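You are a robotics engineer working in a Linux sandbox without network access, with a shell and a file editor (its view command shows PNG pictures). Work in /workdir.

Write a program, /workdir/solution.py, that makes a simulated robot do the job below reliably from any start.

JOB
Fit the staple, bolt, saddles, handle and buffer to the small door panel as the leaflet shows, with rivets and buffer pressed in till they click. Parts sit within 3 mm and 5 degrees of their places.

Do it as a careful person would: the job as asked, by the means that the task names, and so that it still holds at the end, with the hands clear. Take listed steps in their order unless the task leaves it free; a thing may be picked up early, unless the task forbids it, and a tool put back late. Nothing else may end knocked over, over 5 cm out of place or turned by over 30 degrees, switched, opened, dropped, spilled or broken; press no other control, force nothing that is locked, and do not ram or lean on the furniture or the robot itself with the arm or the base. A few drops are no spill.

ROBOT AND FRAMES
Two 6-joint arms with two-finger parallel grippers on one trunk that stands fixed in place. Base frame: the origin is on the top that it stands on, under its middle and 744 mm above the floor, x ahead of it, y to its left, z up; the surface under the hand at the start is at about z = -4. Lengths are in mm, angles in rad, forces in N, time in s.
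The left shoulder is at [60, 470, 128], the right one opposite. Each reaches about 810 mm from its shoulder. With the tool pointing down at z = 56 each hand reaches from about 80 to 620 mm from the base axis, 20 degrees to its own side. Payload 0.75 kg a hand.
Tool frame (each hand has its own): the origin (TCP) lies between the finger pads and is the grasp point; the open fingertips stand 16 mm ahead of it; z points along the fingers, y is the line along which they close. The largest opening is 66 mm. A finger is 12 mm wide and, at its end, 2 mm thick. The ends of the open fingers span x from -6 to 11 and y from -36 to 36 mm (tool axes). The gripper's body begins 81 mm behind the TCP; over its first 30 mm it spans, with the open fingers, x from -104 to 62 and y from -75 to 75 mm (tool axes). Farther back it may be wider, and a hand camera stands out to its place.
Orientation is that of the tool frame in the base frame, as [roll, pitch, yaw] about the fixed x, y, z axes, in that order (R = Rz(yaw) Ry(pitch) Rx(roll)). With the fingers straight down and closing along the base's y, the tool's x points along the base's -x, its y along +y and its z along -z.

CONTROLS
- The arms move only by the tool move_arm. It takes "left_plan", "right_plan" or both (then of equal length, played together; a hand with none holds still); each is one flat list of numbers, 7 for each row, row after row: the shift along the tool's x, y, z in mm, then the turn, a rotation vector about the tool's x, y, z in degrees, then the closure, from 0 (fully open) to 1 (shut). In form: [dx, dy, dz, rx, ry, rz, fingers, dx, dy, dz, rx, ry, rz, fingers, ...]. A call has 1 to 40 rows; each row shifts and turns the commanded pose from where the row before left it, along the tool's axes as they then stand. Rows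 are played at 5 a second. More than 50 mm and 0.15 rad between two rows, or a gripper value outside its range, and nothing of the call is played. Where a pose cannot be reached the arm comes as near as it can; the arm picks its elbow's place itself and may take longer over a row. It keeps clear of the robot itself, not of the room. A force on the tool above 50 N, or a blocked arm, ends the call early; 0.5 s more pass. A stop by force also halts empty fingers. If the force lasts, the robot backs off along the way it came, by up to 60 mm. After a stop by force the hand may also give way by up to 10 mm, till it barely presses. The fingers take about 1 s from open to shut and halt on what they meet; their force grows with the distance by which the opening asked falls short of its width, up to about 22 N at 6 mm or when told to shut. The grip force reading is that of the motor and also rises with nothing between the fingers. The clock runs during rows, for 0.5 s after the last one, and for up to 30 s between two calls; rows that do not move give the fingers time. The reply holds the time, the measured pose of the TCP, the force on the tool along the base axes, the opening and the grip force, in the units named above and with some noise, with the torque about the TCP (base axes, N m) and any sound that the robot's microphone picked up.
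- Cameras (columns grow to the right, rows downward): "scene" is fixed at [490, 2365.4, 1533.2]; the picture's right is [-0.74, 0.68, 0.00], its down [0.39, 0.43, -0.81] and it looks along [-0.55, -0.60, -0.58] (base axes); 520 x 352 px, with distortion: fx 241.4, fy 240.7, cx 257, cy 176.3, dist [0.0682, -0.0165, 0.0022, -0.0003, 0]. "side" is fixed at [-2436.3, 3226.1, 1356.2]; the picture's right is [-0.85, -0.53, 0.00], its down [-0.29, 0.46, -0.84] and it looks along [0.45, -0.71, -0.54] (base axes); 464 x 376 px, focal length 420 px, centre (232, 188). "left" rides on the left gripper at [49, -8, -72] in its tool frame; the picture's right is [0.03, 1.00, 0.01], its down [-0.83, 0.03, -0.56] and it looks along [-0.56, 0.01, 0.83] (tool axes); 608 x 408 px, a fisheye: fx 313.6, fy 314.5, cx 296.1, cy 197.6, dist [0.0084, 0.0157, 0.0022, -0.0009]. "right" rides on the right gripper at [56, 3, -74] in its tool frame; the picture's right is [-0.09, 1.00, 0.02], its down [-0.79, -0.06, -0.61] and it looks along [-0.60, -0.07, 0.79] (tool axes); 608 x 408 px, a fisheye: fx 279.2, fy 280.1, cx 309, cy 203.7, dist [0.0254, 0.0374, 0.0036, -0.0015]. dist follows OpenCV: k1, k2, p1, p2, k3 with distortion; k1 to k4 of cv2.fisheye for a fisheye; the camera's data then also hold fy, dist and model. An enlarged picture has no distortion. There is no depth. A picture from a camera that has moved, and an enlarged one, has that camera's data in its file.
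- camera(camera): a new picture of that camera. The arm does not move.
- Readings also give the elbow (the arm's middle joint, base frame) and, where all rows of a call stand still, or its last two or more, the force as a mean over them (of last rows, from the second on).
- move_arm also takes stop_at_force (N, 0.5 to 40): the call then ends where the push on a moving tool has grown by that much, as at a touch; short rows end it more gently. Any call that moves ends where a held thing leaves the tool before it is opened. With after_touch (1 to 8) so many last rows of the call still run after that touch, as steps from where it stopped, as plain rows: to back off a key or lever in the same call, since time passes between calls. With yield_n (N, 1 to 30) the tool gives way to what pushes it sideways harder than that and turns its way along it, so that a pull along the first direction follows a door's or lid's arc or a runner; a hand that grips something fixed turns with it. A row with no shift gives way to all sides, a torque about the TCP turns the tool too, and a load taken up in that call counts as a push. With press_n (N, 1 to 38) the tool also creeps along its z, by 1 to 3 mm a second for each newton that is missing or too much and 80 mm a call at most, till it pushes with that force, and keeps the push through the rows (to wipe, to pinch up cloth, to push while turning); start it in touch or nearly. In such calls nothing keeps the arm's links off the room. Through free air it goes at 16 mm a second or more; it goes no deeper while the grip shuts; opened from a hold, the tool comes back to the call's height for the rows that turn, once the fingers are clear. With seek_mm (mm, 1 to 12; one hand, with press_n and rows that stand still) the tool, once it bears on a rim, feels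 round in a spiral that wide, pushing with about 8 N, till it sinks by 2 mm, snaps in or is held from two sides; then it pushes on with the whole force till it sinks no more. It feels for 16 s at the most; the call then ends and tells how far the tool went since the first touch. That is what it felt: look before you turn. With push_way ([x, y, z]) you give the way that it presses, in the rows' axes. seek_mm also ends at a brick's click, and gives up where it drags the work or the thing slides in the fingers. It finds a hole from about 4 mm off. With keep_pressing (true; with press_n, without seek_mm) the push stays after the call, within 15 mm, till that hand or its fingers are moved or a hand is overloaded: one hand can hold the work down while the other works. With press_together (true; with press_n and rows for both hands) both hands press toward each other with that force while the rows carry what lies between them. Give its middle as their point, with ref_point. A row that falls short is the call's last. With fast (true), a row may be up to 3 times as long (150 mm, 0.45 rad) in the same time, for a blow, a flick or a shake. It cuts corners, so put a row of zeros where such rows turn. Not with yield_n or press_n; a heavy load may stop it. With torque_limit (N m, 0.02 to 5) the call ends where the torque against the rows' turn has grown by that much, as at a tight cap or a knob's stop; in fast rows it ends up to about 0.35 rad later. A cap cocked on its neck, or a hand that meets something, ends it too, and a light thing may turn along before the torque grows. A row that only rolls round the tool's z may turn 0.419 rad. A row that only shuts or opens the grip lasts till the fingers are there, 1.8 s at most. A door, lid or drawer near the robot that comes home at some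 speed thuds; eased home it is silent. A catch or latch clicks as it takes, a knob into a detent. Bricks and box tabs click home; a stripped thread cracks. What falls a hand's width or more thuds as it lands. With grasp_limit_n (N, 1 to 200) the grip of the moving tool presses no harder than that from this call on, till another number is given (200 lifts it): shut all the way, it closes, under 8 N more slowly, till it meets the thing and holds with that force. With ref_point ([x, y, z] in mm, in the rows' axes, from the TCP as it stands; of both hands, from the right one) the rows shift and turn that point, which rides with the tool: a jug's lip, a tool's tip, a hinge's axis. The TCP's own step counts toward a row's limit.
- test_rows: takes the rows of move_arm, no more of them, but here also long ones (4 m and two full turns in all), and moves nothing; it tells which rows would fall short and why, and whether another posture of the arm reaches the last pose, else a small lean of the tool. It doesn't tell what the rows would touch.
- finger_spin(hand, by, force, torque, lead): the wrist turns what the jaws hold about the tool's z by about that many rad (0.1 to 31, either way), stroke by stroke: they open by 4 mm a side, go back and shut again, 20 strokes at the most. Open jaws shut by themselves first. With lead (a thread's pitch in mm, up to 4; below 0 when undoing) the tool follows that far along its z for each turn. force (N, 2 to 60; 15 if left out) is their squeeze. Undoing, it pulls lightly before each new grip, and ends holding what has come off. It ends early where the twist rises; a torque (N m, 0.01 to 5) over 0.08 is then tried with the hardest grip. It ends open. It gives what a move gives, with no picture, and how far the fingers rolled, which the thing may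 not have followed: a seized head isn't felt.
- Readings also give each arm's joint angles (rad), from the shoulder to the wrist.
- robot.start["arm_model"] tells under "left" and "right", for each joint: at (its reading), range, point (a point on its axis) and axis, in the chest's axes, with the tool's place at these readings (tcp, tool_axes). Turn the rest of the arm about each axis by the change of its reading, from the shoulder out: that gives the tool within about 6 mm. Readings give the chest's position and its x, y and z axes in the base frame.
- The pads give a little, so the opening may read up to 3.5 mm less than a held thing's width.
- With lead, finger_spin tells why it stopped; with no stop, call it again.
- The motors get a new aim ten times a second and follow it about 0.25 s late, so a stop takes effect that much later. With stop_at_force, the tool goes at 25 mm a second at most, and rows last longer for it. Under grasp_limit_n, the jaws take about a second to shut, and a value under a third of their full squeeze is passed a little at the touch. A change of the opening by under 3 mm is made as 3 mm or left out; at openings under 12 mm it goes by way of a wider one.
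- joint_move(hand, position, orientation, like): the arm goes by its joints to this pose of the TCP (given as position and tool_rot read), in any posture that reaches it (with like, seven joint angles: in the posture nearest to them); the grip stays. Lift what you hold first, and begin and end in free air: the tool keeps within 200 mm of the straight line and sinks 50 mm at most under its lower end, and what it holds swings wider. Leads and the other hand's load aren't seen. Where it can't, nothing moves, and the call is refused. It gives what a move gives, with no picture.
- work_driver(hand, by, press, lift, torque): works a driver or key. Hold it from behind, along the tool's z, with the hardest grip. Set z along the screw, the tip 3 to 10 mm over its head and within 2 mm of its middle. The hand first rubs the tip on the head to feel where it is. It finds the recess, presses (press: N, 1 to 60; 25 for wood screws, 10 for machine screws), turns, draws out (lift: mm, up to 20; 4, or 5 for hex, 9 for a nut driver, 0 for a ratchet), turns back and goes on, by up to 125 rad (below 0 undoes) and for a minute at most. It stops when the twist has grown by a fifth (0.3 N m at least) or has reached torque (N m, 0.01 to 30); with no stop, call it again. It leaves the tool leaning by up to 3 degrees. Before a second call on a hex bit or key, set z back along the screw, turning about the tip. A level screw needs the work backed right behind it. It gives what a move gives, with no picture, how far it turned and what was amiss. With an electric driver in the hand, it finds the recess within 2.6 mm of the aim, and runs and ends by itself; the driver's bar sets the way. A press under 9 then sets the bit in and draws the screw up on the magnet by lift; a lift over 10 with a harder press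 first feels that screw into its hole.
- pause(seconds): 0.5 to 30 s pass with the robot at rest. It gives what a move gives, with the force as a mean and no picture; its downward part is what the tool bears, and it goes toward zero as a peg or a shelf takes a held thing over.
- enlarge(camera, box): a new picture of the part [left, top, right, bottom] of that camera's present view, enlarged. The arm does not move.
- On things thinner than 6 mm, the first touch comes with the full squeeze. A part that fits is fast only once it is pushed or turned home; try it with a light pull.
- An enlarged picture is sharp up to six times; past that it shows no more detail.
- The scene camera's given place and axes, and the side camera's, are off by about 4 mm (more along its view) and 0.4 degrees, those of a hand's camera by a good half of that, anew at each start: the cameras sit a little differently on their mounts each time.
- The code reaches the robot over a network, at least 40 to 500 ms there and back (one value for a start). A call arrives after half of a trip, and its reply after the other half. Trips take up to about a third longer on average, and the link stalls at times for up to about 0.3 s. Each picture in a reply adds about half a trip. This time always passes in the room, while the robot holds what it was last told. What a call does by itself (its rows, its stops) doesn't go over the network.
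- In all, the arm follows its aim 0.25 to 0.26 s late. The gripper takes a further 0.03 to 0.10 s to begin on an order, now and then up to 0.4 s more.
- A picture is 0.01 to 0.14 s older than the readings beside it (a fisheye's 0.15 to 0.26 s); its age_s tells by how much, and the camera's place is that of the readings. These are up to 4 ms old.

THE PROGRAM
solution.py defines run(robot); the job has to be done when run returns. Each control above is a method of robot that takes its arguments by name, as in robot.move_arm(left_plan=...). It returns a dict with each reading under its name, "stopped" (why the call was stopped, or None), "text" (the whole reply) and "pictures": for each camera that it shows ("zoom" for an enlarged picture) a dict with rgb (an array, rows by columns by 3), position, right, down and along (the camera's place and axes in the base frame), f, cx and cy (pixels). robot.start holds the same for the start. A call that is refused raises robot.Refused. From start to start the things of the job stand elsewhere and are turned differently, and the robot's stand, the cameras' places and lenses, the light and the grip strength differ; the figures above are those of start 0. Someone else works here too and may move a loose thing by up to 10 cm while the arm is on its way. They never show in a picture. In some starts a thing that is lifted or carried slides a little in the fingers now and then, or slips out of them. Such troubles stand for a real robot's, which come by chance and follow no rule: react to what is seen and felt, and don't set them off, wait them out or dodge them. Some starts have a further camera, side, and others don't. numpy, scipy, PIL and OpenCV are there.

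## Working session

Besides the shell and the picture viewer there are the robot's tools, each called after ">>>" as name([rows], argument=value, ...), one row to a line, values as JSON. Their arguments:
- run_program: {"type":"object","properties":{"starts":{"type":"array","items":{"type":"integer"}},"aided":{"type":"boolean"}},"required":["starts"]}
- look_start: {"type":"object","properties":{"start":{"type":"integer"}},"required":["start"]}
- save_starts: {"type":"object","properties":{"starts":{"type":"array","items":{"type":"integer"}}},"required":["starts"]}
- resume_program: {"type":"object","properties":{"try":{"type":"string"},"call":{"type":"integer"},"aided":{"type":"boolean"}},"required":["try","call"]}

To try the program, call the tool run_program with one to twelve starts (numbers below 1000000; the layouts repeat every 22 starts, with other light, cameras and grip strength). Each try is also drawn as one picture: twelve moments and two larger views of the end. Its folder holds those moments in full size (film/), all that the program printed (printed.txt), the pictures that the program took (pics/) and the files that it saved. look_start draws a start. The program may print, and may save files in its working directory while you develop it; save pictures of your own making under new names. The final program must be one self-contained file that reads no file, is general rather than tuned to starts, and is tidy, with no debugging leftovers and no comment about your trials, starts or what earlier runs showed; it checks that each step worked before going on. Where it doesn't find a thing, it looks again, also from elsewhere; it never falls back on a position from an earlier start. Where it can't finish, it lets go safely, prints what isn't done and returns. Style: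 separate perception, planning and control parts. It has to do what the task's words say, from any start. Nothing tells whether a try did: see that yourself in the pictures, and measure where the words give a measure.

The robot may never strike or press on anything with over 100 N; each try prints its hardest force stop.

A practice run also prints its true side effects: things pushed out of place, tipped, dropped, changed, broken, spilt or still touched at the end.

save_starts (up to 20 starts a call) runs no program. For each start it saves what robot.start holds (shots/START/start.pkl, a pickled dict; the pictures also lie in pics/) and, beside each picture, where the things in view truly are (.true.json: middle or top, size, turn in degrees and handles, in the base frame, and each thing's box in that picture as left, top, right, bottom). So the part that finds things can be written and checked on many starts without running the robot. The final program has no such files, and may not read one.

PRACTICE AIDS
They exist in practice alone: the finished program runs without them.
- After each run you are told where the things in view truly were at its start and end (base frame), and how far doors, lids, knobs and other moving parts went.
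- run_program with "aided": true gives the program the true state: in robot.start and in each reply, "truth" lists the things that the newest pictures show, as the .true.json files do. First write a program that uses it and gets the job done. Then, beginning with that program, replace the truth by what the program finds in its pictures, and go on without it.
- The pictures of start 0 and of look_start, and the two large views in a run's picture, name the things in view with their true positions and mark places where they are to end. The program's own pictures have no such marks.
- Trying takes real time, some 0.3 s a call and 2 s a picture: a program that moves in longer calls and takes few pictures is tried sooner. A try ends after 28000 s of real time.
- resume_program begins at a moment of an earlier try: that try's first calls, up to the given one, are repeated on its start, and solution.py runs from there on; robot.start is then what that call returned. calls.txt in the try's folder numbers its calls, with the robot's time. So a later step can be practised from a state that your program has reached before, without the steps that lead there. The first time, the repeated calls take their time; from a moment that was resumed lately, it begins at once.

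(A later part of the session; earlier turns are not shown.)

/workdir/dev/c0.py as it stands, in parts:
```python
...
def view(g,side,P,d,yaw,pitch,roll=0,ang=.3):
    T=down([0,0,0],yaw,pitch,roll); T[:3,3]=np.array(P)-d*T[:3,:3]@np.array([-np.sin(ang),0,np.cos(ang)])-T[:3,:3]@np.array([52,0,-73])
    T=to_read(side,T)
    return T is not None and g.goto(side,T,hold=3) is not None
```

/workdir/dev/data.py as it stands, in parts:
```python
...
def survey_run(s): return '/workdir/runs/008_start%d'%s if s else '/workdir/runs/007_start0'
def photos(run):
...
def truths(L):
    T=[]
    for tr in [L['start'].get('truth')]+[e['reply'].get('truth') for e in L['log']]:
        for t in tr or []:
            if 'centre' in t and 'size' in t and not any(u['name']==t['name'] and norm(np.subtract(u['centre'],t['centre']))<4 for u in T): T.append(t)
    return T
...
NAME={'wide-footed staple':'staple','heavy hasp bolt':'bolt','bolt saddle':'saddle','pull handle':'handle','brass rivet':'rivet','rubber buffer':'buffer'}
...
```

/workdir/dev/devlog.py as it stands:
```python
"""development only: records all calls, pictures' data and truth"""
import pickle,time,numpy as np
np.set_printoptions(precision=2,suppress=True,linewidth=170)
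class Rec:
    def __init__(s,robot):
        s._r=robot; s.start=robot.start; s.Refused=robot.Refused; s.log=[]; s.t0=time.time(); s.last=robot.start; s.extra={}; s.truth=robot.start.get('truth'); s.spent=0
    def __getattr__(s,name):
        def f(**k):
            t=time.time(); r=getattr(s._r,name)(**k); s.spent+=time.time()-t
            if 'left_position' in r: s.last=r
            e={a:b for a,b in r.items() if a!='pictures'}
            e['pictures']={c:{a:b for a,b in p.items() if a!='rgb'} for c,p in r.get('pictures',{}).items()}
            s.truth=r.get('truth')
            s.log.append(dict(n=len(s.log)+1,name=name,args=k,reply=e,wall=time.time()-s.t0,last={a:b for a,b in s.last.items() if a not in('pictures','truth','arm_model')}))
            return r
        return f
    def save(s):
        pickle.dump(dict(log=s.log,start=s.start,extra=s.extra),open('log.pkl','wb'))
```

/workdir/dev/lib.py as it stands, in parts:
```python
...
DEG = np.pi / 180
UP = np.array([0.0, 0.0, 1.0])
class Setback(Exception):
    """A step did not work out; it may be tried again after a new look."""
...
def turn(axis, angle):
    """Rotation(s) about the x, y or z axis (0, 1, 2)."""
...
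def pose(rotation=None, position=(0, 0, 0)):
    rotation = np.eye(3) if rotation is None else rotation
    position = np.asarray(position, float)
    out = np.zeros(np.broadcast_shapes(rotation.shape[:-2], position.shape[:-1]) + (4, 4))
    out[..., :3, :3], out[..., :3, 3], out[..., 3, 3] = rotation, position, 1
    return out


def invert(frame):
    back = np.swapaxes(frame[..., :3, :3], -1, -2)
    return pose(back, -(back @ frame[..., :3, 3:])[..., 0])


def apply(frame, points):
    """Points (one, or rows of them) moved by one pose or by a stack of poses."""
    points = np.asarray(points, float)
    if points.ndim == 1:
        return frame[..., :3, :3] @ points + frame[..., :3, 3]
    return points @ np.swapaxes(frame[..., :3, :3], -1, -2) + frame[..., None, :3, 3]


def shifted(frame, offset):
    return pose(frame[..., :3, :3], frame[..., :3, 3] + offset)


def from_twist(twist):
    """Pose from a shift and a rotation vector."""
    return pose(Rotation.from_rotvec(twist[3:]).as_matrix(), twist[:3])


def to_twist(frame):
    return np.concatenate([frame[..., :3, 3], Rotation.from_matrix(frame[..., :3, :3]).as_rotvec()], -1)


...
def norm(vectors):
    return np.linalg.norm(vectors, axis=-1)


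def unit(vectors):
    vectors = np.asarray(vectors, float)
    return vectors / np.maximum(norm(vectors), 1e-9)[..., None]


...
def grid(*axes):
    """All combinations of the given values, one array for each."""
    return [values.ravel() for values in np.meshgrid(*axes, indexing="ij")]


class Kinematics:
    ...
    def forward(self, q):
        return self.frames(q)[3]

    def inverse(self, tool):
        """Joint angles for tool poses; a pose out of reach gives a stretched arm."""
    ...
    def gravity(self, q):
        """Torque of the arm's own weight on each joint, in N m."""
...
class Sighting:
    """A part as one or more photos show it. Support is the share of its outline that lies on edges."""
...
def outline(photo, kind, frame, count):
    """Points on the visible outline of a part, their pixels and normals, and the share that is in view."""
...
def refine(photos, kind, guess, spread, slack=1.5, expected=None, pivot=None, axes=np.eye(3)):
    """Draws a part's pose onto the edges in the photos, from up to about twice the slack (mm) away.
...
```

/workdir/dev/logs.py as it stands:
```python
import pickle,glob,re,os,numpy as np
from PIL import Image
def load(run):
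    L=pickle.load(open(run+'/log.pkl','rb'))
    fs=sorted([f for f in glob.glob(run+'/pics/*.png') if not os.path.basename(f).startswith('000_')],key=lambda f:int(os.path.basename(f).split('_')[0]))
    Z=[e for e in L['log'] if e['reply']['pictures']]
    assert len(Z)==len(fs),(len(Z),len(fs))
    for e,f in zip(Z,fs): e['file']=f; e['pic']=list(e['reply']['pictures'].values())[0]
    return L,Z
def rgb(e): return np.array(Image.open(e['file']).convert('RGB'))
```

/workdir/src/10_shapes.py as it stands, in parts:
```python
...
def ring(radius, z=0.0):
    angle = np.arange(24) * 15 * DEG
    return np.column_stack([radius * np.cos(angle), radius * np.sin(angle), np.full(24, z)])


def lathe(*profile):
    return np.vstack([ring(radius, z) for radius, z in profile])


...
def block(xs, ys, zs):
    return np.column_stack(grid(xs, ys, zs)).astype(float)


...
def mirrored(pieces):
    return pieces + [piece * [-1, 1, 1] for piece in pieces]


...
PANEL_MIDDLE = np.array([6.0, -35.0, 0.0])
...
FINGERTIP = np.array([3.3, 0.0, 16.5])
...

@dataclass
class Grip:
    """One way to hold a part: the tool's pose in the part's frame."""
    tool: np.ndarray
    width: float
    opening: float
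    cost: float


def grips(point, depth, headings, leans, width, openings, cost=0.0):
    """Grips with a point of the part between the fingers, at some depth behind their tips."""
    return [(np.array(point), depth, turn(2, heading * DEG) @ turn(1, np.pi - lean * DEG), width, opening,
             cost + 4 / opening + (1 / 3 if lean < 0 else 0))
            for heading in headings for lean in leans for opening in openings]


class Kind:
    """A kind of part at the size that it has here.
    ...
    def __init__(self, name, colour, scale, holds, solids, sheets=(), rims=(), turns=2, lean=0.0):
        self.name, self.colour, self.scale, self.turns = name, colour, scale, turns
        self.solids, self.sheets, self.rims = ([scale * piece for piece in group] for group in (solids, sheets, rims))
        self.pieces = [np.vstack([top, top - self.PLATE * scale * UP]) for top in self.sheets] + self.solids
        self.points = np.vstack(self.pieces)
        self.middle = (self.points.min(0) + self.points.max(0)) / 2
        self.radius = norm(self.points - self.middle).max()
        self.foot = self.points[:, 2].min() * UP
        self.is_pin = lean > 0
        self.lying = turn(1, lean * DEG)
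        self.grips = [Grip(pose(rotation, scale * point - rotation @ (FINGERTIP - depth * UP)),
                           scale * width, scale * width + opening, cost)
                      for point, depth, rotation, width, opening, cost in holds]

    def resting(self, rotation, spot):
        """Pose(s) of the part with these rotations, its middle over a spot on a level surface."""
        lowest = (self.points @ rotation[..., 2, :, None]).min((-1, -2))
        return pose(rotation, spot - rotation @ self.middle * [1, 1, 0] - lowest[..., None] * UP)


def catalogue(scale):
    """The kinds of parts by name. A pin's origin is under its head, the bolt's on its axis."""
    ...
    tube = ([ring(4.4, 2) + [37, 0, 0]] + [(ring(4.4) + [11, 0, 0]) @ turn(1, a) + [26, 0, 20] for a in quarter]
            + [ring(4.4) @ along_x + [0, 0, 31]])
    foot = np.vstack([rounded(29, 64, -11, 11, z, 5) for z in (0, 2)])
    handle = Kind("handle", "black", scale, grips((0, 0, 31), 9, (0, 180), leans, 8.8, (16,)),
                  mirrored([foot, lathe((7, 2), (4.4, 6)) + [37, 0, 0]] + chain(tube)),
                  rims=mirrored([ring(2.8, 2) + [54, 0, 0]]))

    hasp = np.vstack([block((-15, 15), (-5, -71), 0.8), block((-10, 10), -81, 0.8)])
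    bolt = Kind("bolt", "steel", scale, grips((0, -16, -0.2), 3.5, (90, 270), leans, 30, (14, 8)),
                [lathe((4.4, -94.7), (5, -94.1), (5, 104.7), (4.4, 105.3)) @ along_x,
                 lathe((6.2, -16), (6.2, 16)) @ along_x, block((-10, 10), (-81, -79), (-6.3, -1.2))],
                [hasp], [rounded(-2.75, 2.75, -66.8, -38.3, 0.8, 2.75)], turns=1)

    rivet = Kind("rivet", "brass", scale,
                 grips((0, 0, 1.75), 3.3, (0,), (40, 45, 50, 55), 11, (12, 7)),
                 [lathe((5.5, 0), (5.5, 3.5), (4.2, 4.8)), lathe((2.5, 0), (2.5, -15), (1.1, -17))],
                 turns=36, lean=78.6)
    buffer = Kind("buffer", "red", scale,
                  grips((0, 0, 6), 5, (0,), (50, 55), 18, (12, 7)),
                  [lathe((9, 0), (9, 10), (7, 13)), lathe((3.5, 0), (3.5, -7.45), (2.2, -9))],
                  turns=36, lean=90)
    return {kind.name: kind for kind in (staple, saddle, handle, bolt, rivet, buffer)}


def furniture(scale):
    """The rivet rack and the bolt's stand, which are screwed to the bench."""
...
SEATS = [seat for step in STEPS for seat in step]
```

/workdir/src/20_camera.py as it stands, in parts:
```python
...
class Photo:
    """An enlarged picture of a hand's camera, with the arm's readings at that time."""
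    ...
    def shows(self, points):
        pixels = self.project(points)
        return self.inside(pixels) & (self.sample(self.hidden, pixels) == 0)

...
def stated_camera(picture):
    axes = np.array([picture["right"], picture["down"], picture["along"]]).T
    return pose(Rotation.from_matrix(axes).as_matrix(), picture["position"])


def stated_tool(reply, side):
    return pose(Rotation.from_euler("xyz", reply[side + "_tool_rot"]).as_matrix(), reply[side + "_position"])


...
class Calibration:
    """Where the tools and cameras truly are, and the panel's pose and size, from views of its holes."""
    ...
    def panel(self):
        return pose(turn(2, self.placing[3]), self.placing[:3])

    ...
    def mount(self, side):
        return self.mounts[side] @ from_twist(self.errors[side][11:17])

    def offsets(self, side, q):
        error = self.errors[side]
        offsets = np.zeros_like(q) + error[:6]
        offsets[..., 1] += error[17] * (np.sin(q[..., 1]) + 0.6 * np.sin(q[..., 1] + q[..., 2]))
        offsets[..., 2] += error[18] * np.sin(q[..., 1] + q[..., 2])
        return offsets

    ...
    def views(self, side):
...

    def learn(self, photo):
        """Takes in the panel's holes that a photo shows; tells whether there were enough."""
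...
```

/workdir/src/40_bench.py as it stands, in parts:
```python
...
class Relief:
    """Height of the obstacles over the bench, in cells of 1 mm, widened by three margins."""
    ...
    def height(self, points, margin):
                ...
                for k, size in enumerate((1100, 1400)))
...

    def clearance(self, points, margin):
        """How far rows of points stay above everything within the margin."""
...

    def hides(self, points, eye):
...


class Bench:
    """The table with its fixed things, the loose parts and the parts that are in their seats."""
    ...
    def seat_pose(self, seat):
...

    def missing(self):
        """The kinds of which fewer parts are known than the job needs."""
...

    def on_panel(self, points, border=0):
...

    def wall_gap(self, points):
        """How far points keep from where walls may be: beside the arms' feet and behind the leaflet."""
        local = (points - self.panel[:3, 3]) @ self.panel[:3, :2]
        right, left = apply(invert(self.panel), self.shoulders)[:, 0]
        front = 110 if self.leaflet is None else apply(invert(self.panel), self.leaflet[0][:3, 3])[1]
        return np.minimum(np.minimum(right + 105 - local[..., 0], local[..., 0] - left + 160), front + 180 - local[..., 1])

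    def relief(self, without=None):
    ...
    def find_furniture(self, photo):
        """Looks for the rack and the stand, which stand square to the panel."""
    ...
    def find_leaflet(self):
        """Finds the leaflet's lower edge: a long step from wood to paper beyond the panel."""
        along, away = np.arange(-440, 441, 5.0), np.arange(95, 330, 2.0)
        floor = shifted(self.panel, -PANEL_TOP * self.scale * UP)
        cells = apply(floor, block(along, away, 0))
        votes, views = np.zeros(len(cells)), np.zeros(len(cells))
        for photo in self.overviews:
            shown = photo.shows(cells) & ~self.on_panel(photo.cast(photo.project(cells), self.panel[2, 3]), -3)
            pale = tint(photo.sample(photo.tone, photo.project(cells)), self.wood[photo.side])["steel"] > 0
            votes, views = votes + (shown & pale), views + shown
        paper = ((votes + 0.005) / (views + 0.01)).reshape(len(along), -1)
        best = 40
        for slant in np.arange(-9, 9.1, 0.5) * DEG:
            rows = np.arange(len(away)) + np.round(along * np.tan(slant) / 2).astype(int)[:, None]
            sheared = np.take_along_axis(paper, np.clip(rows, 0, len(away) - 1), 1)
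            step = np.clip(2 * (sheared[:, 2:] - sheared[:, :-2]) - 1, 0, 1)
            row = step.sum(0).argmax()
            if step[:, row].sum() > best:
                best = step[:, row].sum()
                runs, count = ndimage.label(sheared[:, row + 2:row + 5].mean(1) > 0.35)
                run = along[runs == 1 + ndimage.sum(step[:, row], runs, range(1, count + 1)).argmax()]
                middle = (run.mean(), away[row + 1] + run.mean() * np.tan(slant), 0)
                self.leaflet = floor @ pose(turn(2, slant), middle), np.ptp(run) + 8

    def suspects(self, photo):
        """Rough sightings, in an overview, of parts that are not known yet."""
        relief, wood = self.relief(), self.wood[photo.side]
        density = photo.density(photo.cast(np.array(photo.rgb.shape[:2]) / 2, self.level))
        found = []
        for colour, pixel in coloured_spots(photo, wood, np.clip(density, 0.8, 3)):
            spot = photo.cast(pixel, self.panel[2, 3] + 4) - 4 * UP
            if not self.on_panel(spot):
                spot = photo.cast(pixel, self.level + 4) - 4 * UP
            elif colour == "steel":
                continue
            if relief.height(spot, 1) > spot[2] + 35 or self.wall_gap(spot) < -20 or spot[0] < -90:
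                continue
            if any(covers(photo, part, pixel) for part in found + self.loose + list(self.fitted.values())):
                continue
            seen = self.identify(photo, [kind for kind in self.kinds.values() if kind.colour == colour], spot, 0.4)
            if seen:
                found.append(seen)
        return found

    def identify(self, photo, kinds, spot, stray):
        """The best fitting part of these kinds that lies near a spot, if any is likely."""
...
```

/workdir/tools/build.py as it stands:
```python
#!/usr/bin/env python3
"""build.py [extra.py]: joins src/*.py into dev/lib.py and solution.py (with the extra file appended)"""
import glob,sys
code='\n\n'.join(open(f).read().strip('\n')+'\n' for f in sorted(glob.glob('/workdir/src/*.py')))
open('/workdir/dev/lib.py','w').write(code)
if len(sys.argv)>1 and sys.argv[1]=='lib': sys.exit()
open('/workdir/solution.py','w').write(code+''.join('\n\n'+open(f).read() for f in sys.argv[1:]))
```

View /tmp/a.png

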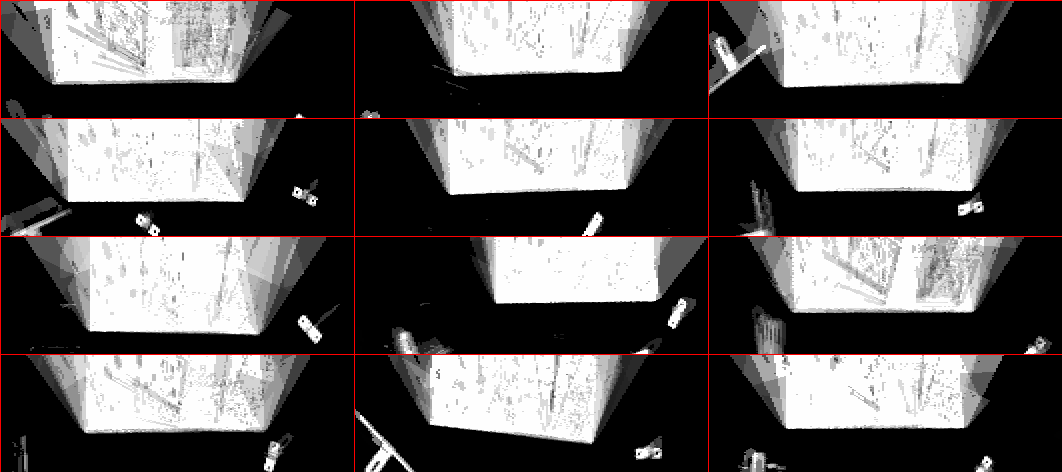

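```bash
cd /workdir && python3 - <<'E'
s=open('/workdir/src/40_bench.py').read()
s=s.replace("(sheared[:, 2:] - sheared[:, :-2])","(sheared[:, 4:] - sheared[:, :-4])").replace("sheared[:, row + 2:row + 5]","sheared[:, row + 3:row + 6]").replace("away[row + 1]","away[row + 2]").replace("best = 40","best = 25")
s=s.replace('''            seen = self.identify(photo, [kind for kind in self.kinds.values() if kind.colour == colour], spot, 0.4)
            if seen:
                found.append(seen)
        return found
''','''            seen = self.identify(photo, [kind for kind in self.missing() if kind.colour == colour], spot, 0.4)
            if seen and seen.support > 0.38 and relief.clearance(apply(seen.pose, seen.kind.points), 1) > -20:
                found.append(seen)
        return sorted(found, key=lambda seen: -seen.support)
''')
s=s.replace('''    def wall_gap(''','''    def ground(self, point):
        """The spot on the panel or the table under a point."""
        return np.append(point[:2], self.panel[2, 3] if self.on_panel(point) else self.level)

    def wall_gap(''')
open('/workdir/src/40_bench.py','w').write(s)
s=open('/workdir/src/10_shapes.py').read()
s=s.replace('''

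@dataclass
class Grip:''','''

def studded(*spans):
    """Points all over a box, under 20 mm apart."""
    return block(*(np.linspace(low, high, int((high - low) / 20) + 2) for low, high in spans))


# The gripper's rail, its two cameras and the wrist.
HAND = np.vstack([studded((-20, 19), (-75, 75), (-98, -70)), studded((44, 63), (-19, 19), (-95, -70)),
                  studded((-112, -40), (-24, 24), (-135, -88)), lathe(*((35, z) for z in range(-225, -110, 22)))[::3]])


def finger_points(narrowest, widest):
    """Points on the fingers at all openings between two widths."""
    cuts = []
    for depth in (0, 4, 9, 16, 25, 36, 51, 66):
        xs = np.linspace(-1.7 - 0.42 * depth, 8.3 + max(0.215 * depth, 0.6 * depth - 20), 3 + min(depth // 9, 3))
        ys = np.linspace(narrowest / 2 + 0.1 * depth, widest / 2 + min(1.5 + 0.43 * depth, 25), 3)
        cuts.append(block(xs, np.append(ys, -ys), FINGERTIP[2] - depth))
    return np.vstack(cuts)


@dataclass
class Grip:''')
s=s.replace("cost + 4 / opening + (1 / 3 if lean < 0 else 0))","cost + 8 / opening)")
s=s.replace('''        self.foot = self.points[:, 2].min() * UP
''','''        self.probes = np.vstack([studded(*zip(piece.min(0), piece.max(0))) for piece in self.pieces])
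        self.symmetries = pose(turn(2, np.arange(turns) * 2 * np.pi / turns))
''')
s=s.replace('''    def resting(self''','''    def aligned(self, frame, reference):
        """Of the poses that look like this one, the nearest to a reference."""
        between = frame[:3, :3].T @ reference[:3, :3]
        angle = np.arctan2(between[1, 0] - between[0, 1], between[0, 0] + between[1, 1])
        notch = 2 * np.pi / self.turns
        return frame @ pose(turn(2, angle if self.is_pin else notch * round(angle / notch)))

    def resting(self''')
open('/workdir/src/10_shapes.py','w').write(s)
E
cat > src/50_planning.py <<'E'
# ======================================================================================
# Planning
# ======================================================================================

HOVER = 40.0


@dataclass
class Move:
    """One carry of a part: to its seat, or to a spot from which it can be gripped anew."""
    side: str
    grip: Grip
    target: np.ndarray
    final: bool


def distance_to_link(points, first, last):
    """Distance of rows of points from the line between two joints."""
    link, points = (last - first)[..., None, :], points - first[..., None, :]
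    share = np.clip((points * link).sum(-1) / (link * link).sum(-1), 0, 1)
    return norm(points - share[..., None] * link).min(-1)


class Planner:
    """Chooses grips, viewpoints and paths. Without a bench it only knows to stay high."""

    def __init__(self, calibration, bench=None, without=None):
        self.calibration, self.bench = calibration, bench
        self.relief = bench.relief(without) if bench else Relief(
            40, [block((x, 850), (-700, 700), 1.4 * (x - 380)) for x in range(400, 700, 10)])

    def parked(self, side):
        sign = self.calibration.arms[side].sign
        return self.calibration.arms[side].inverse(pose(turn(2, sign * np.pi / 2) @ turn(1, np.pi - 0.4),
                                                        [300, -sign * 390, 230]))

    def body_gaps(self, side, q, load=None):
        """How far the hand's body and the arm stay above things, and how far from walls and the robot."""
        arm = self.calibration.arms[side]
        elbow, wrist, _, tool = arm.frames(q + self.calibration.offsets(side, q))
        points = apply(self.calibration.tool(side, q), HAND)
        forearm = wrist[:, None] + np.linspace(0, 0.7, 8)[:, None] * (elbow - wrist)[:, None] - 65 * UP
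        above = self.relief.clearance(np.concatenate([points, forearm], 1), 10)
        outer = HAND[norm(HAND[:, :2]) > 55][::2]
        outer = apply(tool, outer if load is None else np.vstack([outer, load]))
        gaps = [distance_to_link(outer, elbow, wrist) - 36, distance_to_link(outer, arm.shoulder, elbow) - 60,
                290 - (arm.sign * outer[..., 1]).max(-1)]
        if self.bench:
            corner = arm.shoulder + 300 * (turn(2, arm.sign * q[:, 0]) @ turn(1, q[:, 1]))[..., 2]
            gaps += [self.bench.wall_gap(points).min(-1), self.bench.wall_gap(corner) - 25]
        return above, np.min(gaps, 0)

    def costs(self, side, tools, fingers):
        """How awkward tool poses are, when they are approached from above; infinite if impossible."""
        arm = self.calibration.arms[side]
        q, over = self.calibration.joints(side, np.array([tools, shifted(tools, HOVER * UP)]))
        slack = np.minimum(arm.slack(q), arm.slack(over))
        costs = np.full(len(tools), np.inf)
        able = np.nonzero((slack > 0.03) & (abs(q - over).max(1) < 0.6) & (tools[:, 2, 2] < -0.45))[0]
        if len(able):
            above, beside = self.body_gaps(side, q[able])
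            tips = apply(tools[able], fingers)
            clear = (above > 5) & (beside > 0) & (self.relief.clearance(tips, 1) > -1.2)
            costs[able] = np.where(clear, 0, np.inf) + (
                1.5 * (self.relief.clearance(tips, 4) < -1.2) + 3 * np.exp(-abs(above) / 12) + np.exp(-abs(beside) / 10)
                + 2 * np.exp(-slack[able] / 0.15) + 3 * (1 + tools[able, 2, 2]))
        return costs

    def hold_costs(self, kind, frames):
        """Cost of holding a part in each pose (rows) with each hand and grip (columns)."""
        return np.transpose([grip.cost / 2 + self.costs(side, frames @ grip.tool, finger_points(grip.width, grip.opening))
                             for side in SIDES for grip in kind.grips])

    def stopovers(self, kind, count=400):
        """Poses in which a part could lie free on the table."""
        x, y, yaw = grid(np.arange(100, 541, 20), np.arange(-460, 461, 20), np.arange(0, 360, 15) * DEG)
        spots = np.column_stack([x, y, np.full(len(x), self.bench.level)])
        order = np.random.default_rng(0).permutation(len(x))[:15 * count]
        frames = kind.resting(turn(2, yaw[order]) @ kind.lying, spots[order])
        points = np.concatenate([apply(frames, kind.probes), spots[order, None] + lathe((12, 0), (26, 0))], 1)
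        free = self.relief.height(points, 10).max(1) < self.bench.level + 1
        free &= abs(points[:, :, None, :2] - self.bench.shoulders[:, :2]).max(-1).min((1, 2)) > 115
        return frames[free & (points[..., 0].min(1) > 20)][:count]

    def next_move(self, part, seat):
        """The first carry of the cheapest way to a seat's pose."""
        kind = part.kind
        targets = seat @ kind.symmetries
        taking, leaving = self.hold_costs(kind, part.pose[None])[0], self.hold_costs(kind, targets)
        if (taking + leaving).min() > 11:
            stops = self.stopovers(kind)
            holding, onward = self.hold_costs(kind, stops), leaving
            for _ in range(3):
                onward = np.vstack([leaving, holding + 4 + (holding + onward.min(0)).min(1, keepdims=True)])
            targets, leaving = np.vstack([targets, stops]), onward
        total = taking + leaving
        if not np.isfinite(total.min()):
            raise Setback(f"no way to grip the {kind.name} was found")
        target, side, grip = np.unravel_index(total.argmin(), (len(targets), len(SIDES), len(kind.grips)))
        self.cost = total.min()
        return Move(SIDES[side], kind.grips[grip], targets[target], target < kind.turns)

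    def viewpoints(self, side, targets, distance, yaw, pitch, roll=0.0):
        """Joint angles that aim the camera at targets, and which of them are free."""
        rotation = turn(2, yaw) @ turn(1, np.pi - pitch) @ turn(0, roll)
        sight = self.calibration.mount(side)[:3, 3] + distance * turn(1, -0.3)[:, 2]
        tools = pose(rotation, targets - rotation @ sight)
        q = self.calibration.joints(side, tools)
        above, beside = self.body_gaps(side, q)
        above = np.minimum(above, self.relief.clearance(apply(tools, finger_points(0, 66)[::5]), 10))
        return q, (self.calibration.arms[side].slack(q) > 0.05) & (above > 35) & (beside > 10)

    def viewpoint(self, side, target, distance, *wanted):
        """The free view of a target that is nearest to a wanted yaw, pitch and roll (degrees), if any."""
        angles = grid(np.arange(-180, 180, 15), np.arange(-30, 61, 10), np.arange(-30, 31, 15))
        q, free = self.viewpoints(side, target, distance, *(DEG * angle for angle in angles))
        off = abs((np.transpose(angles) - wanted + 180) % 360 - 180) @ [0.4, 1, 1]
        return q[free][off[free].argmin()] if free.any() else None

    def route(self, side, start, goal, width, load=None):
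        """Joint waypoints to a goal, as low as is safe for the hand and the points of its load."""
        arm = self.calibration.arms[side]
        carried = finger_points(width, width)[::2]
        carried = carried if load is None else np.vstack([carried, load])

        def raised(q, height):
            lifted = arm.inverse(shifted(arm.forward(q), height * UP))
            return np.append(np.clip(lifted, arm.low, arm.high)[:3], q[3:])

        def drawn_in(q):
            return np.array([q[0], -0.1, 1.55, 0, 1.5, q[5]])

        def margin(path):
            q = np.vstack([np.linspace(a, b, int(abs(a - b).max() / 0.03) + 2) for a, b in zip([start] + path, path)])
            above, beside = self.body_gaps(side, q, load)
            above = np.minimum(above, self.relief.clearance(apply(self.calibration.tool(side, q), carried), 10))
            steps = np.arange(len(q))
            needed = np.minimum(np.minimum(above[0] + steps, above[-1] + steps[::-1]) - 4, 20)
            return min((above - needed).min(), beside.min() - min(beside[0], beside[-1], 4) + 4)

        paths = [[goal]] + [[raised(start, height), raised(goal, height), goal] for height in (30, 70, 130)]
        middle = drawn_in((start + goal) / 2)
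        vias = ([middle], [drawn_in(start), drawn_in(goal)],
                *([np.r_[heading, middle[1:5], q[5]] for q in (start, goal)] for heading in (0.3, 1.0)))
        paths += [[raised(start, 50), *via, raised(goal, 50), goal] for via in vias]
        margins = []
        for path in paths:
            margins.append(margin(path))
            if margins[-1] >= 0:
                break
        if max(margins) < -14:
            raise Setback("no clear path was found")
        return paths[np.argmax(margins)]


class Lookout:
    """Chooses overviews so that the places that matter most, and were seen least, come into view."""

    def __init__(self, planner):
        self.planner, bench = planner, planner.bench
        cells = block(np.arange(-50, 631, 20), np.arange(-560, 561, 20), bench.level)
        cells[:, 2] = planner.relief.height(cells, 1)
        self.cells = cells[(cells[:, 2] < bench.level + 40) & (bench.wall_gap(cells) > 0)] + 2 * UP
        self.interest = np.exp(-(norm((self.cells[:, :2] - [290, -40]) / [290, 520])) ** 4)
        x, y, yaw, pitch = grid(np.arange(60, 541, 96), np.arange(-450, 451, 100), np.arange(0, 360, 45), (-12, 12))
        targets = np.column_stack([x, y, np.full(len(x), bench.level)])
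        self.views, sights = [], []
        for side in SIDES:
            sample = next(photo for photo in bench.overviews if photo.side == side)
            q, free = planner.viewpoints(side, targets, 320, yaw * DEG, pitch * DEG)
            self.views += [(side, joints) for joints in q[free]]
            sights += [self.sight(sample, tool) for tool in planner.calibration.tool(side, q[free])]
        self.sights = np.array(sights)

    def sight(self, photo, tool):
        """How well (0 to 1) such a photo would show each cell, if taken from this tool pose."""
        eye = apply(tool @ invert(photo.tool), photo.eye)
        shown = photo.shows(apply(photo.tool @ invert(tool), self.cells + ring(14)[::8, None])).all(0)
        steep = np.clip(4 * unit(eye - self.cells)[:, 2] - 2.4, 0, 1) * (norm(eye - self.cells) < 480)
        return steep * (shown & ~self.planner.relief.hides(self.cells, eye))

    def note(self, photo):
        self.interest *= 1 - 0.9 * self.sight(photo, photo.tool)

    def attend(self, point, radius, weight):
        """Makes the cells round a point matter as much as so many unseen ones."""
        bell = np.exp(-(norm(self.cells[:, :2] - point[:2]) / radius) ** 2)
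        self.interest += weight * bell / max(bell.sum(), 1.0)

    def next_view(self, side, q):
        effort = [abs(joints - q).max() if other == side else 8 for other, joints in self.views]
        best = np.argmax(self.sights @ self.interest / np.add(effort, 8))
        self.sights[best] = 0
        return self.views[best]
E
cat > src/60_control.py <<'E'
# ======================================================================================
# Control
# ======================================================================================

class Arm:
    """Drives one soft arm. Its command leads each joint by the sag and the friction that hold it back."""
    FRICTION = np.array([2.5, 12, 7, 2.7, 4, 4.5]) * 1e-3   # rad
    GIVE = np.array([2, 1.9, 1.7, 9, 6, 9]) * 1e-3          # rad per N m
    SPAN = 66.0

    def __init__(self, robot, side, calibration):
        self.robot, self.side, self.calibration = robot, side, calibration
        self.kinematics = calibration.arms[side]
        self.lens = robot.start["pictures"][side]
        self.lag = np.array([-self.FRICTION, self.FRICTION])
        self.closure = 0.0
        self._note(robot.start)
        self.command = self.kinematics.forward(self.q)

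    def _note(self, reply):
        self.reply = reply
        self.q = self.kinematics.inverse(stated_tool(reply, self.side))
        self.width = reply[self.side + "_width"]

    @property
    def tool(self):
        return self.calibration.tool(self.side, self.q)

    @property
    def lead(self):
        """How far the command is ahead of each joint, apart from the sag."""
        return self.kinematics.inverse(self.command) - self._aim(self.q, 0)

    def _aim(self, q, lead):
        return q - self.GIVE * self.kinematics.gravity(q) + lead

    def _play(self, aims, step=35.0, rest=1, **options):
        """Takes the command through these joint angles, at so many mm a row."""
        joints = [self.kinematics.inverse(self.command)]
        for aim in aims:
            fine = self.kinematics.forward(np.linspace(joints[-1], aim, 21))
            moves = 20 * to_twist(invert(fine[:-1]) @ fine[1:])
            count = max(norm(moves[:, :3]).max() / step, norm(moves[:, 3:]).max() / 0.14,
                        abs(aim - joints[-1]).max() / 0.2)
            joints += list(np.linspace(joints[-1], aim, int(count) + 2)[1:])
        rows = []
        for frame in self.kinematics.forward(np.array(joints))[1:]:
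            twist = to_twist(invert(self.command) @ frame)
            shift, spin = np.round(twist[:3], 1), np.round(twist[3:] / DEG, 2)
            self.command = self.command @ from_twist(np.append(shift, spin * DEG))
            rows.append([*shift, *spin, self.closure])
        rows += [[0.0] * 6 + [self.closure]] * rest
        for first in range(0, len(rows), 40):
            plan = {self.side + "_plan": np.ravel(rows[first:first + 40]).tolist()}
            self._note(self.robot.move_arm(**plan, **options))
            if self.reply["stopped"]:
                self.command = self.kinematics.forward(self.q)
                raise Setback(f"the {self.side} arm {self.reply['stopped']}")

    def reset(self, q):
        """Goes to a posture in free air from any posture, which also renews the command."""
        self.command = self.kinematics.forward(q)
        self._note(self.robot.joint_move(
            hand=self.side, position=self.command[:3, 3].tolist(), like=np.insert(q, 2, 0).tolist(),
            orientation=Rotation.from_matrix(self.command[:3, :3]).as_euler("xyz").tolist()))

    def follow(self, path, step=35.0, rest=2, free=True):
        """Goes through joint waypoints. In free air it learns how far each joint lags."""
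        lead, aims, last, moved = self.lead, [], self.q, np.zeros(6)
        for q in path:
            moved = np.where(abs(q - last) > 3e-4, np.sign(q - last), moved)
            last = np.where(abs(q - last) > 3e-4, q, last)
            lead = np.where(moved, self.lag[(moved > 0).astype(int), range(6)], lead)
            aims.append(self._aim(q, lead))
        self._play(aims, step, rest)
        if free:
            surprise = np.clip(self.lead - lead, -0.012, 0.012)
            self.lag[(moved > 0).astype(int), range(6)] += 0.6 * surprise * abs(moved)

    def glide(self, tool, step=6.0, rest=2, free=True):
        """Goes straight to a tool pose, at so many mm a row."""
        here = self.tool
        twist = to_twist(invert(here) @ tool)
        shares = np.linspace(0, 1, int(norm(twist[:3]) / step) + 2)[1:]
        path = self.calibration.joints(self.side, np.array([here @ from_twist(share * twist) for share in shares]))
        if abs(np.diff(np.vstack([self.q, path]), axis=0)).max() > 1 or self.kinematics.slack(path[-1]) < -0.07:
            raise Setback(f"the {self.side} arm is at the end of its reach")
        self.follow(path, rest=rest, free=free)

    def settle(self, tool, point=FINGERTIP, tolerance=0.45):
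        """Goes to a tool pose and corrects till a point on the tool is in place, above all sideways."""
        for _ in range(6):
            miss = (apply(self.tool, point) - apply(tool, point)) * [1, 1, 0.4]
            if norm(miss) < tolerance and norm(to_twist(invert(tool) @ self.tool)[3:]) < 0.012:
                break
            self.glide(tool)

    def rise(self, height):
        self.glide(shifted(self.tool, height * UP), 8.0, rest=0, free=False)

    def spread(self, width):
        self.closure = float(np.clip(round(1 - width / self.SPAN, 3), 0, 1))
        self._play([], rest=2)

    def photo(self, target=None, radius=1000.0):
        """An enlarged picture of a ball round a point, or the widest one of what lies ahead."""
        camera = self.tool @ self.calibration.mount(self.side)
        x, y, z = apply(invert(camera), apply(self.tool, [-45, 0, 230]) if target is None else target)
        lens, off = self.lens, np.arctan2(np.hypot(x, y), z)
        bent = off * (1 + sum(k * off ** (2 * n + 2) for n, k in enumerate(lens["dist"])))
        centre = np.array([lens["cx"], lens["cy"]]) + lens["f"] * bent * unit([x, y])
        size = np.array(lens["rgb"].shape[1::-1])
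        half = np.clip(lens["f"] * np.arctan(radius / norm([x, y, z])), 40, 165)
        centre = np.clip(centre, half, size - half)
        box = [int(edge) for edge in (*(centre - half), *(centre + half))]
        picture = self.robot.enlarge(camera=self.side, box=box)["pictures"]["zoom"]
        self.q = self.kinematics.inverse(stated_camera(picture) @ invert(self.calibration.mounts[self.side]))
        return Photo(picture, self.side, self.q, self.width, self.calibration)
E
cat > src/70_job.py <<'E'
# ======================================================================================
# The job
# ======================================================================================

class Job:
    # Distance, yaw, pitch and roll of the right hand's calibration views; the left hand's are mirrored.
    CALIBRATION_VIEWS = ((260, -40, -5, -15), (230, 10, 20, 15), (300, 50, 35, 0), (200, 100, 40, 0),
                         (220, 90, -15, 0), (260, 130, 10, -25), (240, 175, -10, 10))

    def __init__(self, robot):
        self.calibration = Calibration(robot.start)
        self.arms = {side: Arm(robot, side, self.calibration) for side in SIDES}
        self.bench = None
        self.busy = None

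    def planner(self, without=None):
        return Planner(self.calibration, self.bench, without)

    def travel(self, side, q, load=None, opening=None):
        """Takes one arm to a posture, after parking the other."""
        if self.busy not in (None, side):
            self.park()
        arm, self.busy = self.arms[side], side
        path = self.planner().route(side, arm.q, q, max(arm.width, opening or 0), load)
        if opening is not None:
            arm.closure = round(1 - opening / arm.SPAN, 3)
        arm.follow(path, rest=4)
        return arm

    def park(self):
        if self.busy:
            self.travel(self.busy, self.planner().parked(self.busy), opening=Arm.SPAN)
            self.busy = None

    def calibrate(self):
        for side, arm in self.arms.items():
            arm.reset(self.planner().parked(side))
        for side in SIDES[::-1]:
            self.find_panel(side)
            sign = self.arms[side].kinematics.sign
            for distance, yaw, pitch, roll in self.CALIBRATION_VIEWS:
                middle = apply(self.calibration.panel, PANEL_MIDDLE)
                q = self.planner().viewpoint(side, middle, distance, sign * yaw, pitch, sign * roll)
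                if q is not None:
                    self.calibration.learn(self.travel(side, q).photo(middle, 150))
        self.bench = Bench(self.calibration)

    def find_panel(self, side):
        for yaw, y in itertools.product((0, 60, -60), (0, -110, 110)):
            known = self.calibration.placing is not None
            target = apply(self.calibration.panel, PANEL_MIDDLE) + [0, y / 3, 0] if known else np.array([290, y, 25])
            q = self.planner().viewpoint(side, target, 330, yaw, -10, 0)
            if q is not None and self.calibration.learn(self.travel(side, q).photo()):
                return
        raise Setback("the panel was not found")

    def study(self, arm, photo, lookout):
        """Takes a close look at everything in an overview that may be a missing part."""
        bench = self.bench
        for suspect in bench.suspects(photo):
            kinds = [kind for kind in bench.missing() if kind.colour == suspect.kind.colour
                     and abs(kind.radius - suspect.kind.radius) < 20]
            if not kinds or any(norm(part.middle - suspect.middle) < 7 for part in bench.loose):
                continue
            if suspect.shown < 0.75:
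                lookout.attend(suspect.middle, 25, 10 * suspect.support)
                continue
            close = arm.photo(suspect.middle, suspect.kind.radius + 20)
            seen = bench.identify(close, kinds, bench.ground(suspect.middle), 0.05)
            if seen and seen.support > 0.55 and seen.shown > 0.7:
                bench.loose.append(seen)

    def survey(self):
        bench = self.bench
        bench.find_leaflet()
        lookout = Lookout(self.planner())
        lookout.interest[bench.on_panel(lookout.cells)] *= 0.1
        for _ in range(30):
            side = self.busy or SIDES[0]
            arm = self.travel(*lookout.next_view(side, self.arms[side].q), opening=Arm.SPAN)
            photo = arm.photo()
            lookout.note(photo)
            bench.overviews.append(photo)
            bench.find_leaflet()
            bench.find_furniture(photo)
            self.study(arm, photo, lookout)
            if not bench.missing() and all(bench.furniture.values()):
                break
E
python3 tools/build.py lib
cat > dev/t_plan.py <<'E'
import sys,time; sys.path.insert(0,'/workdir/dev')
from data import *
def offline_bench(k):
    L,cal,P=photos(survey_run(k)); T=[t for t in truths(L) if t['name'] in NAME]; P=[p for p in P if p.tag!='leaflet']
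    cal.sightings=[(p,0,0) for p in P if p.tag!='survey']; B=Bench(cal); B.overviews=P; f='/workdir/dev/bench%d.pkl'%k
    B.find_leaflet()
    if not os.path.exists(f):
        for p in P: B.find_furniture(p)
        best={}
        for p in P:
            if p.tag=='survey' or k==9:
                for s in B.suspects(p):
                    for i,t in enumerate(T):
                        if NAME[t['name']]==s.kind.name and norm(s.middle-t['centre'])<18 and s.support*s.shown>best.get(i,(0,))[0]: best[i]=(s.support*s.shown,s.kind.name,s.pose)
        pickle.dump(([f and f.pose for f in B.furniture.values()],list(best.values())),open(f,'wb'))
    F,best=pickle.load(open(f,'rb'))
    for kind,T in zip(B.furniture,F): B.furniture[kind]=None if T is None else Sighting(kind,T,1,1)
    B.loose=[Sighting(B.kinds[n],T,1,1) for _,n,T in best]
    return cal,B
if __name__=='__main__':
  for k in map(int,sys.argv[1:]):
    cal,B=offline_bench(k); print(k,[x.name for x in B.missing()],[f is not None for f in B.furniture.values()],end=' '); t0=time.time()
    for seat in SEATS:
        parts=[p for p in B.loose if p.kind.name==seat.name]
        if not parts: continue
        part=parts[0]; o=seat.name[:3]+':'
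        for it in range(3):
            pl=Planner(cal,B,part)
            try: m=pl.next_move(part,shifted(B.seat_pose(seat),UP*3*part.kind.is_pin))
            except Setback as e: o+='FAIL%s'%part.middle[:2].astype(int); break
            tl=lambda T:np.arccos(-(T@m.grip.tool)[2,2])/DEG
            o+='%s%.0f(%d,%d)'%(m.side[0],pl.cost,tl(part.pose),tl(m.target))
            try: o+='.'*(len(pl.route(m.side,*cal.joints(m.side,shifted(np.array([part.pose,m.target])@m.grip.tool,40*UP)),m.grip.width,apply(invert(m.grip.tool),part.kind.probes)))>3)
            except Setback: o+='NOROUTE'
            part.pose=m.target
            if m.final: break
            o+='>'
        print(o,end=' '); B.loose.remove(part); B.fitted[seat]=Sighting(part.kind,B.seat_pose(seat),1,1)
    print('%.0fs'%(time.time()-t0))
E
export OMP_NUM_THREADS=1 OPENBLAS_NUM_THREADS=1; (python3 dev/t_plan.py 0 1 2 3 4 5 > /tmp/o1 2>&1 &  python3 dev/t_plan.py 6 7 8 9 10 11 > /tmp/o2 2>&1; wait); cat /tmp/o1 /tmp/o2
```

```text
0 [] [True, True] sta:r1(0,0) riv:r3(33,45) riv:FAIL[ 211 -364] bol:FAIL[419 235] sad:r3(0,0) sad:r2(0,0) riv:FAIL[ 451 -281] riv:r3(33,45) riv:r3(33,45) riv:r3(33,45) han:l1(0,0) riv:FAIL[ 427 -198] riv:r9(23,23)>r2(33,45) buf:r3(35,54) 2s
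1 [] [True, True] sta:r1(0,0) riv:r10(23,23)>r3(33,45) riv:r4(33,45) bol:FAIL[367 414] sad:r2(10,9) sad:r3(0,0) riv:FAIL[ 556 -363] riv:r10(27,28)>r3(33,45) riv:r4(33,45) riv:r4(33,45) han:l1(0,0) riv:l3(33,45) riv:FAIL[477  57] buf:r3(34,54) 2s
2 [] [True, True] sta:r1(0,0) riv:r9(23,23)>r3(38,40) riv:r3(38,40) bol:l3(32,29). sad:r2(0,0) sad:r3(19,19) riv:r5(39,40) riv:r4(38,40) riv:r9(23,23)>r4(38,40) riv:r10(23,23)>r3(38,40) han:l1(0,0) riv:r6(38,40) riv:FAIL[446  16] buf:r3(35,54) 2s
3 [] [True, True] sta:r1(0,0) riv:FAIL[-15 -74] riv:r9(23,23)NOROUTE>r3(38,40) bol:FAIL[407 313] sad:r2(0,0) sad:l4(20,20) riv:r9(23,23)>r3(38,40) riv:r4(38,40) riv:FAIL[ 387 -225] riv:FAIL[ 400 -283] han:l1(0,0) riv:r5(38,40). riv:r3(38,40) buf:r3(35,54) 3s
4 [] [True, True] sta:r1(0,0) riv:r9(23,23)>r3(38,40). riv:r4(38,40) bol:l1(7,9) sad:r3(9,9) sad:r2(10,10) riv:r5(38,40) riv:FAIL[ 238 -316] riv:r10(23,23)>r4(38,40) riv:r3(38,40) han:l1(0,0) riv:r12(23,23)>l4(38,40) riv:l9(23,23).>l3(38,40)NOROUTE buf:FAIL[ 504 -204] 2s
5 [] [True, True] sta:r1(0,0) riv:FAIL[177 -97] riv:r5(38,40)NOROUTE bol:l5(2,0)>r1(0,0) sad:r2(10,9) sad:r3(19,20) riv:r11(24,23)>r5(38,40). riv:FAIL[ 529 -297] riv:r4(38,40) riv:r9(23,23)>r3(38,40). han:l1(0,0) riv:FAIL[ 372 -223] riv:FAIL[486 -18] buf:FAIL[ 409 -219] 3s
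6 [] [True, True] sta:r1(0,0) riv:r3(33,45)NOROUTE riv:FAIL[ 174 -357] bol:l1(5,9). sad:r3(10,10) sad:r2(0,0) riv:r5(33,45) riv:FAIL[ 391 -213] riv:r8(23,23)>r3(33,45) riv:r4(33,45) han:l1(0,0) riv:r5(33,45) riv:r3(33,45) buf:FAIL[ 352 -240] 2s
7 [] [True, True] sta:r1(0,0) riv:r3(38,40) riv:r9(23,23)>r3(38,40) bol:FAIL[411 296] sad:r3(10,9) sad:r2(9,9) riv:FAIL[ 124 -327] riv:FAIL[ 353 -449] riv:FAIL[ 329 -402] riv:r9(23,23)>r3(38,40). han:l1(0,0) riv:r9(24,23)>l4(38,40) riv:r3(38,40) buf:FAIL[ 227 -432] 3s
8 [] [True, False] sta:r1(20,19) riv:r4(23,54) riv:r3(22,54) bol:l2(17,20) sad:r2(9,9) sad:r2(0,0) riv:FAIL[ 378 -318] riv:r4(28,50) riv:r4(23,54) riv:r3(33,45) han:l1(0,0) riv:r9(23,23)>l3(28,50) riv:r3(23,54) buf:FAIL[ 189 -217] 2s
9 [] [True, True] sta:r1(0,0) riv:FAIL[ 363 -220] riv:FAIL[ 284 -221] bol:FAIL[380 301] sad:r3(10,10) sad:r3(9,9) riv:FAIL[ 381 -136] riv:FAIL[ 404 -191] riv:FAIL[ -24 -121] riv:r3(33,45) han:l1(0,0) riv:r10(28,28).>l3(33,45). riv:FAIL[ 212 -308] buf:r3(34,54) 3s
10 [] [True, True] sta:r1(0,0) riv:r3(33,45) riv:FAIL[ 231 -154] bol:l1(9,10) sad:r2(10,9) sad:r2(0,0) riv:FAIL[ 178 -336] riv:r3(33,45) riv:r3(33,45) riv:r3(33,45) han:l2(30,29) riv:FAIL[ 331 -173] riv:r9(23,23)>r3(33,45) buf:FAIL[ 511 -310] 2s
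11 [] [True, True] sta:r1(9,9) riv:r9(23,23)>r3(33,45) riv:l9(23,23)>r3(33,45) bol:FAIL[491 267] sad:r2(0,0) sad:r2(0,0) riv:FAIL[ 345 -230] riv:r9(23,23)>r3(33,45) riv:r3(33,45) riv:r9(29,28)>r3(33,45) han:l1(10,9) riv:r11(23,23)>l5(33,45) riv:FAIL[ 491 -121] buf:r4(34,54) 3s
```

```bash
cd /workdir && python3 - <<'E'
s=open('/workdir/src/10_shapes.py').read()
s=s.replace('''    opening: float
    cost: float
''','''    opening: float
    cost: float
    seats: bool
''')
s=s.replace('''"""One way to hold a part: the tool's pose in the part's frame."""''','''"""One way to hold a part: the tool's pose in the part's frame. Not every grip can seat it."""''')
s=s.replace("openings, cost=0.0):","openings, cost=0.0, seats=True):").replace("cost + 8 / opening)","cost + 8 / opening, seats)")
s=s.replace("scale * width + opening, cost)","scale * width + opening, *rest)").replace("width, opening, cost in holds]","width, opening, *rest in holds]")
s=s.replace("grips((0, 0, 1.75), 3.3, (0,), (40, 45, 50, 55), 11, (12, 7)),","""grips((0, 0, 1.75), 3.3, (0,), (40, 45, 50, 55), 11, (12, 7))
                 + grips((0, 0, 1.75), 4.3, (0, 180), (40, 50, 60, 70, 79, 90, 100, 110), 11, (12, 7), 0.5, False),""")
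s=s.replace("grips((0, 0, 6), 5, (0,), (50, 55), 18, (12, 7)),","""grips((0, 0, 6), 5, (0,), (50, 55), 18, (12, 7))
                  + grips((0, 0, 5), 5, (0, 180), (60, 75, 90, 105, 120), 18, (12, 7), 0.5, False),""")
s=s.replace('''Kind("bolt", "steel", scale, grips((0, -16, -0.2), 3.5, (90, 270), leans, 30, (14, 8)),''','''Kind("bolt", "steel", scale,
                [grip for y in (-15, -23, -31) for grip in grips((0, y, 0), 3.7, (90, 270), leans, 30, (14, 8), -y / 8 - 1.8)]
                + [grip for x in (-27, 27) for grip in grips((x, 0, 0), 4.5, (0, 180), leans, 10, (14,), 4)],''')
open('/workdir/src/10_shapes.py','w').write(s)
E
cat >> src/70_job.py <<'E'

    def pick(self, part, move):
        """Takes a part up after a last look at it. Gives its pose in the tool's frame."""
        bench, kind, grip = self.bench, part.kind, move.grip
        over = self.calibration.joints(move.side, shifted(part.pose @ grip.tool, HOVER * UP))
        arm = self.travel(move.side, over, opening=grip.opening)
        seen = bench.identify(arm.photo(part.middle, kind.radius + 20), [kind], bench.ground(part.middle), 0.05)
        if not seen or seen.support < 0.5:
            raise Setback(f"the {kind.name} is no longer where it was")
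        part.pose = kind.aligned(seen.pose, part.pose)
        tool = part.pose @ grip.tool
        arm.settle(shifted(tool, 18 * UP))
        arm.glide(shifted(tool, -2 * UP * kind.is_pin), 3.0, free=False)
        held = invert(arm.tool) @ part.pose
        arm.spread(0)
        bench.loose.remove(part)
        arm.rise(HOVER)
        return held

    def gauge(self, arm, kind, held):
        tool = arm.tool
        photo = arm.photo(apply(tool @ held, kind.middle), kind.radius + 40)
        seen = refine([photo], kind, photo.tool @ held, (2, 1, 2, 0.05, 0.15, 0.05), 1.5,
                      pivot=apply(photo.tool, FINGERTIP - 4 * UP), axes=photo.tool[:3, :3])
        return invert(photo.tool) @ seen.pose
E
cat > dev/devjob.py <<'E'
"""development only: appended to the program; records, checkpoints, overlays"""
import sys,time,pickle,os; sys.path.insert(0,'/workdir/dev')
from devlog import *
from PIL import Image
def say(*a):
    with open('notes.txt','a') as f: print('[%d]'%len(REC.log),*a,file=f)
def tw(T): return (to_twist(T)/[1,1,1,DEG,DEG,DEG]).round(2)
def strip(job):
    for p in job.bench.overviews:
        for k in ('tone','hidden','grain'): p.__dict__.pop(k,None)
        p._streaks={}
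class _P(pickle.Pickler):
    def persistent_id(s,o):
        if isinstance(o,Rec): return 'robot'
        if isinstance(o,Seat): return 'seat%d'%SEATS.index(o)
        if isinstance(o,type) and globals().get(o.__name__) is o: return 'cls'+o.__name__
class _U(pickle.Unpickler):
    def persistent_load(s,k): return REC if k=='robot' else SEATS[int(k[4:])] if k[:4]=='seat' else globals()[k[3:]]
def checkpoint(job,tag=''):
    strip(job); _P(open('job%d.pkl'%len(REC.log),'wb')).dump(job); say('checkpoint',tag)
def restore(f):
    job=_U(open(f,'rb')).load(); B=job.bench; B.kinds=catalogue(B.scale)
    for p in B.loose+list(B.fitted.values()): p.kind=B.kinds[p.kind.name]
    return job
def shot(p,things,tag):
    im=p.rgb.copy()
    for t in things:
        if t is None: continue
        for u in outline(p,t.kind,t.pose,160)[1]: cv2.circle(im,tuple(np.round(u*16).astype(int)),12,(0,255,0),-1,cv2.LINE_AA,4)
    if p.camera[2,1]>0: im=im[::-1,::-1]
    Image.fromarray(im).save('v%04d_%s.jpg'%(len(REC.log),tag),quality=90)
def begin(robot):
    global REC
    REC=Rec(robot); return REC
REC=None
E
cat > dev/x_pick.py <<'E'
def run(robot):
    robot=begin(robot)
    try:
        job=Job(robot); job.calibrate(); say('cal',time.time()-robot.t0,robot.spent)
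        old=Bench.identify
        def identify(s,p,kinds,spot,stray):
            r=old(s,p,kinds,spot,stray)
            if stray<.3: say('identify',spot,r and (r.kind.name,round(r.support,2),round(r.shown,2),tw(r.pose))); shot(p,[r],'id')
            return r
        Bench.identify=identify
        job.survey(); say('survey',time.time()-robot.t0,robot.spent,len(job.bench.overviews)); checkpoint(job)
    finally: robot.save()
E
python3 tools/build.py dev/devjob.py dev/x_pick.py; export OMP_NUM_THREADS=1 OPENBLAS_NUM_THREADS=1; (python3 dev/t_plan.py 0 1 2 3 4 5 > /tmp/o1 2>&1 &  python3 dev/t_plan.py 6 7 8 9 10 11 > /tmp/o2 2>&1; wait); cat /tmp/o1 /tmp/o2 | grep -oE '^[0-9]+|bol:\S+|\S*FAIL\[[^]]*\]|\S*NOROUTE' | tr '\n' ' '
```

```text
0 riv:FAIL[ 211 -364] bol:l8(4,9)>r1(0,0) riv:FAIL[ 451 -281] riv:FAIL[ 427 -198] 1 bol:FAIL[367 414] 2 bol:l3(32,29). 3 riv:FAIL[-15 -74] bol:l5(11,9) 4 bol:l1(7,9) riv:FAIL[ 238 -316] riv:l9(23,23).>l3(38,40)NOROUTE 5 riv:r5(38,40)NOROUTE bol:l3(27,29) 6 riv:r3(33,45)NOROUTE riv:FAIL[ 174 -357] bol:l2(5,9). 7 bol:FAIL[411 296] 8 bol:l2(27,29) riv:FAIL[ 378 -318] 9 bol:l6(4,0) riv:FAIL[ -24 -121] riv:FAIL[ 212 -308] 10 bol:l1(2,0) riv:FAIL[ 178 -336] 11 bol:FAIL[491 267] 
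```

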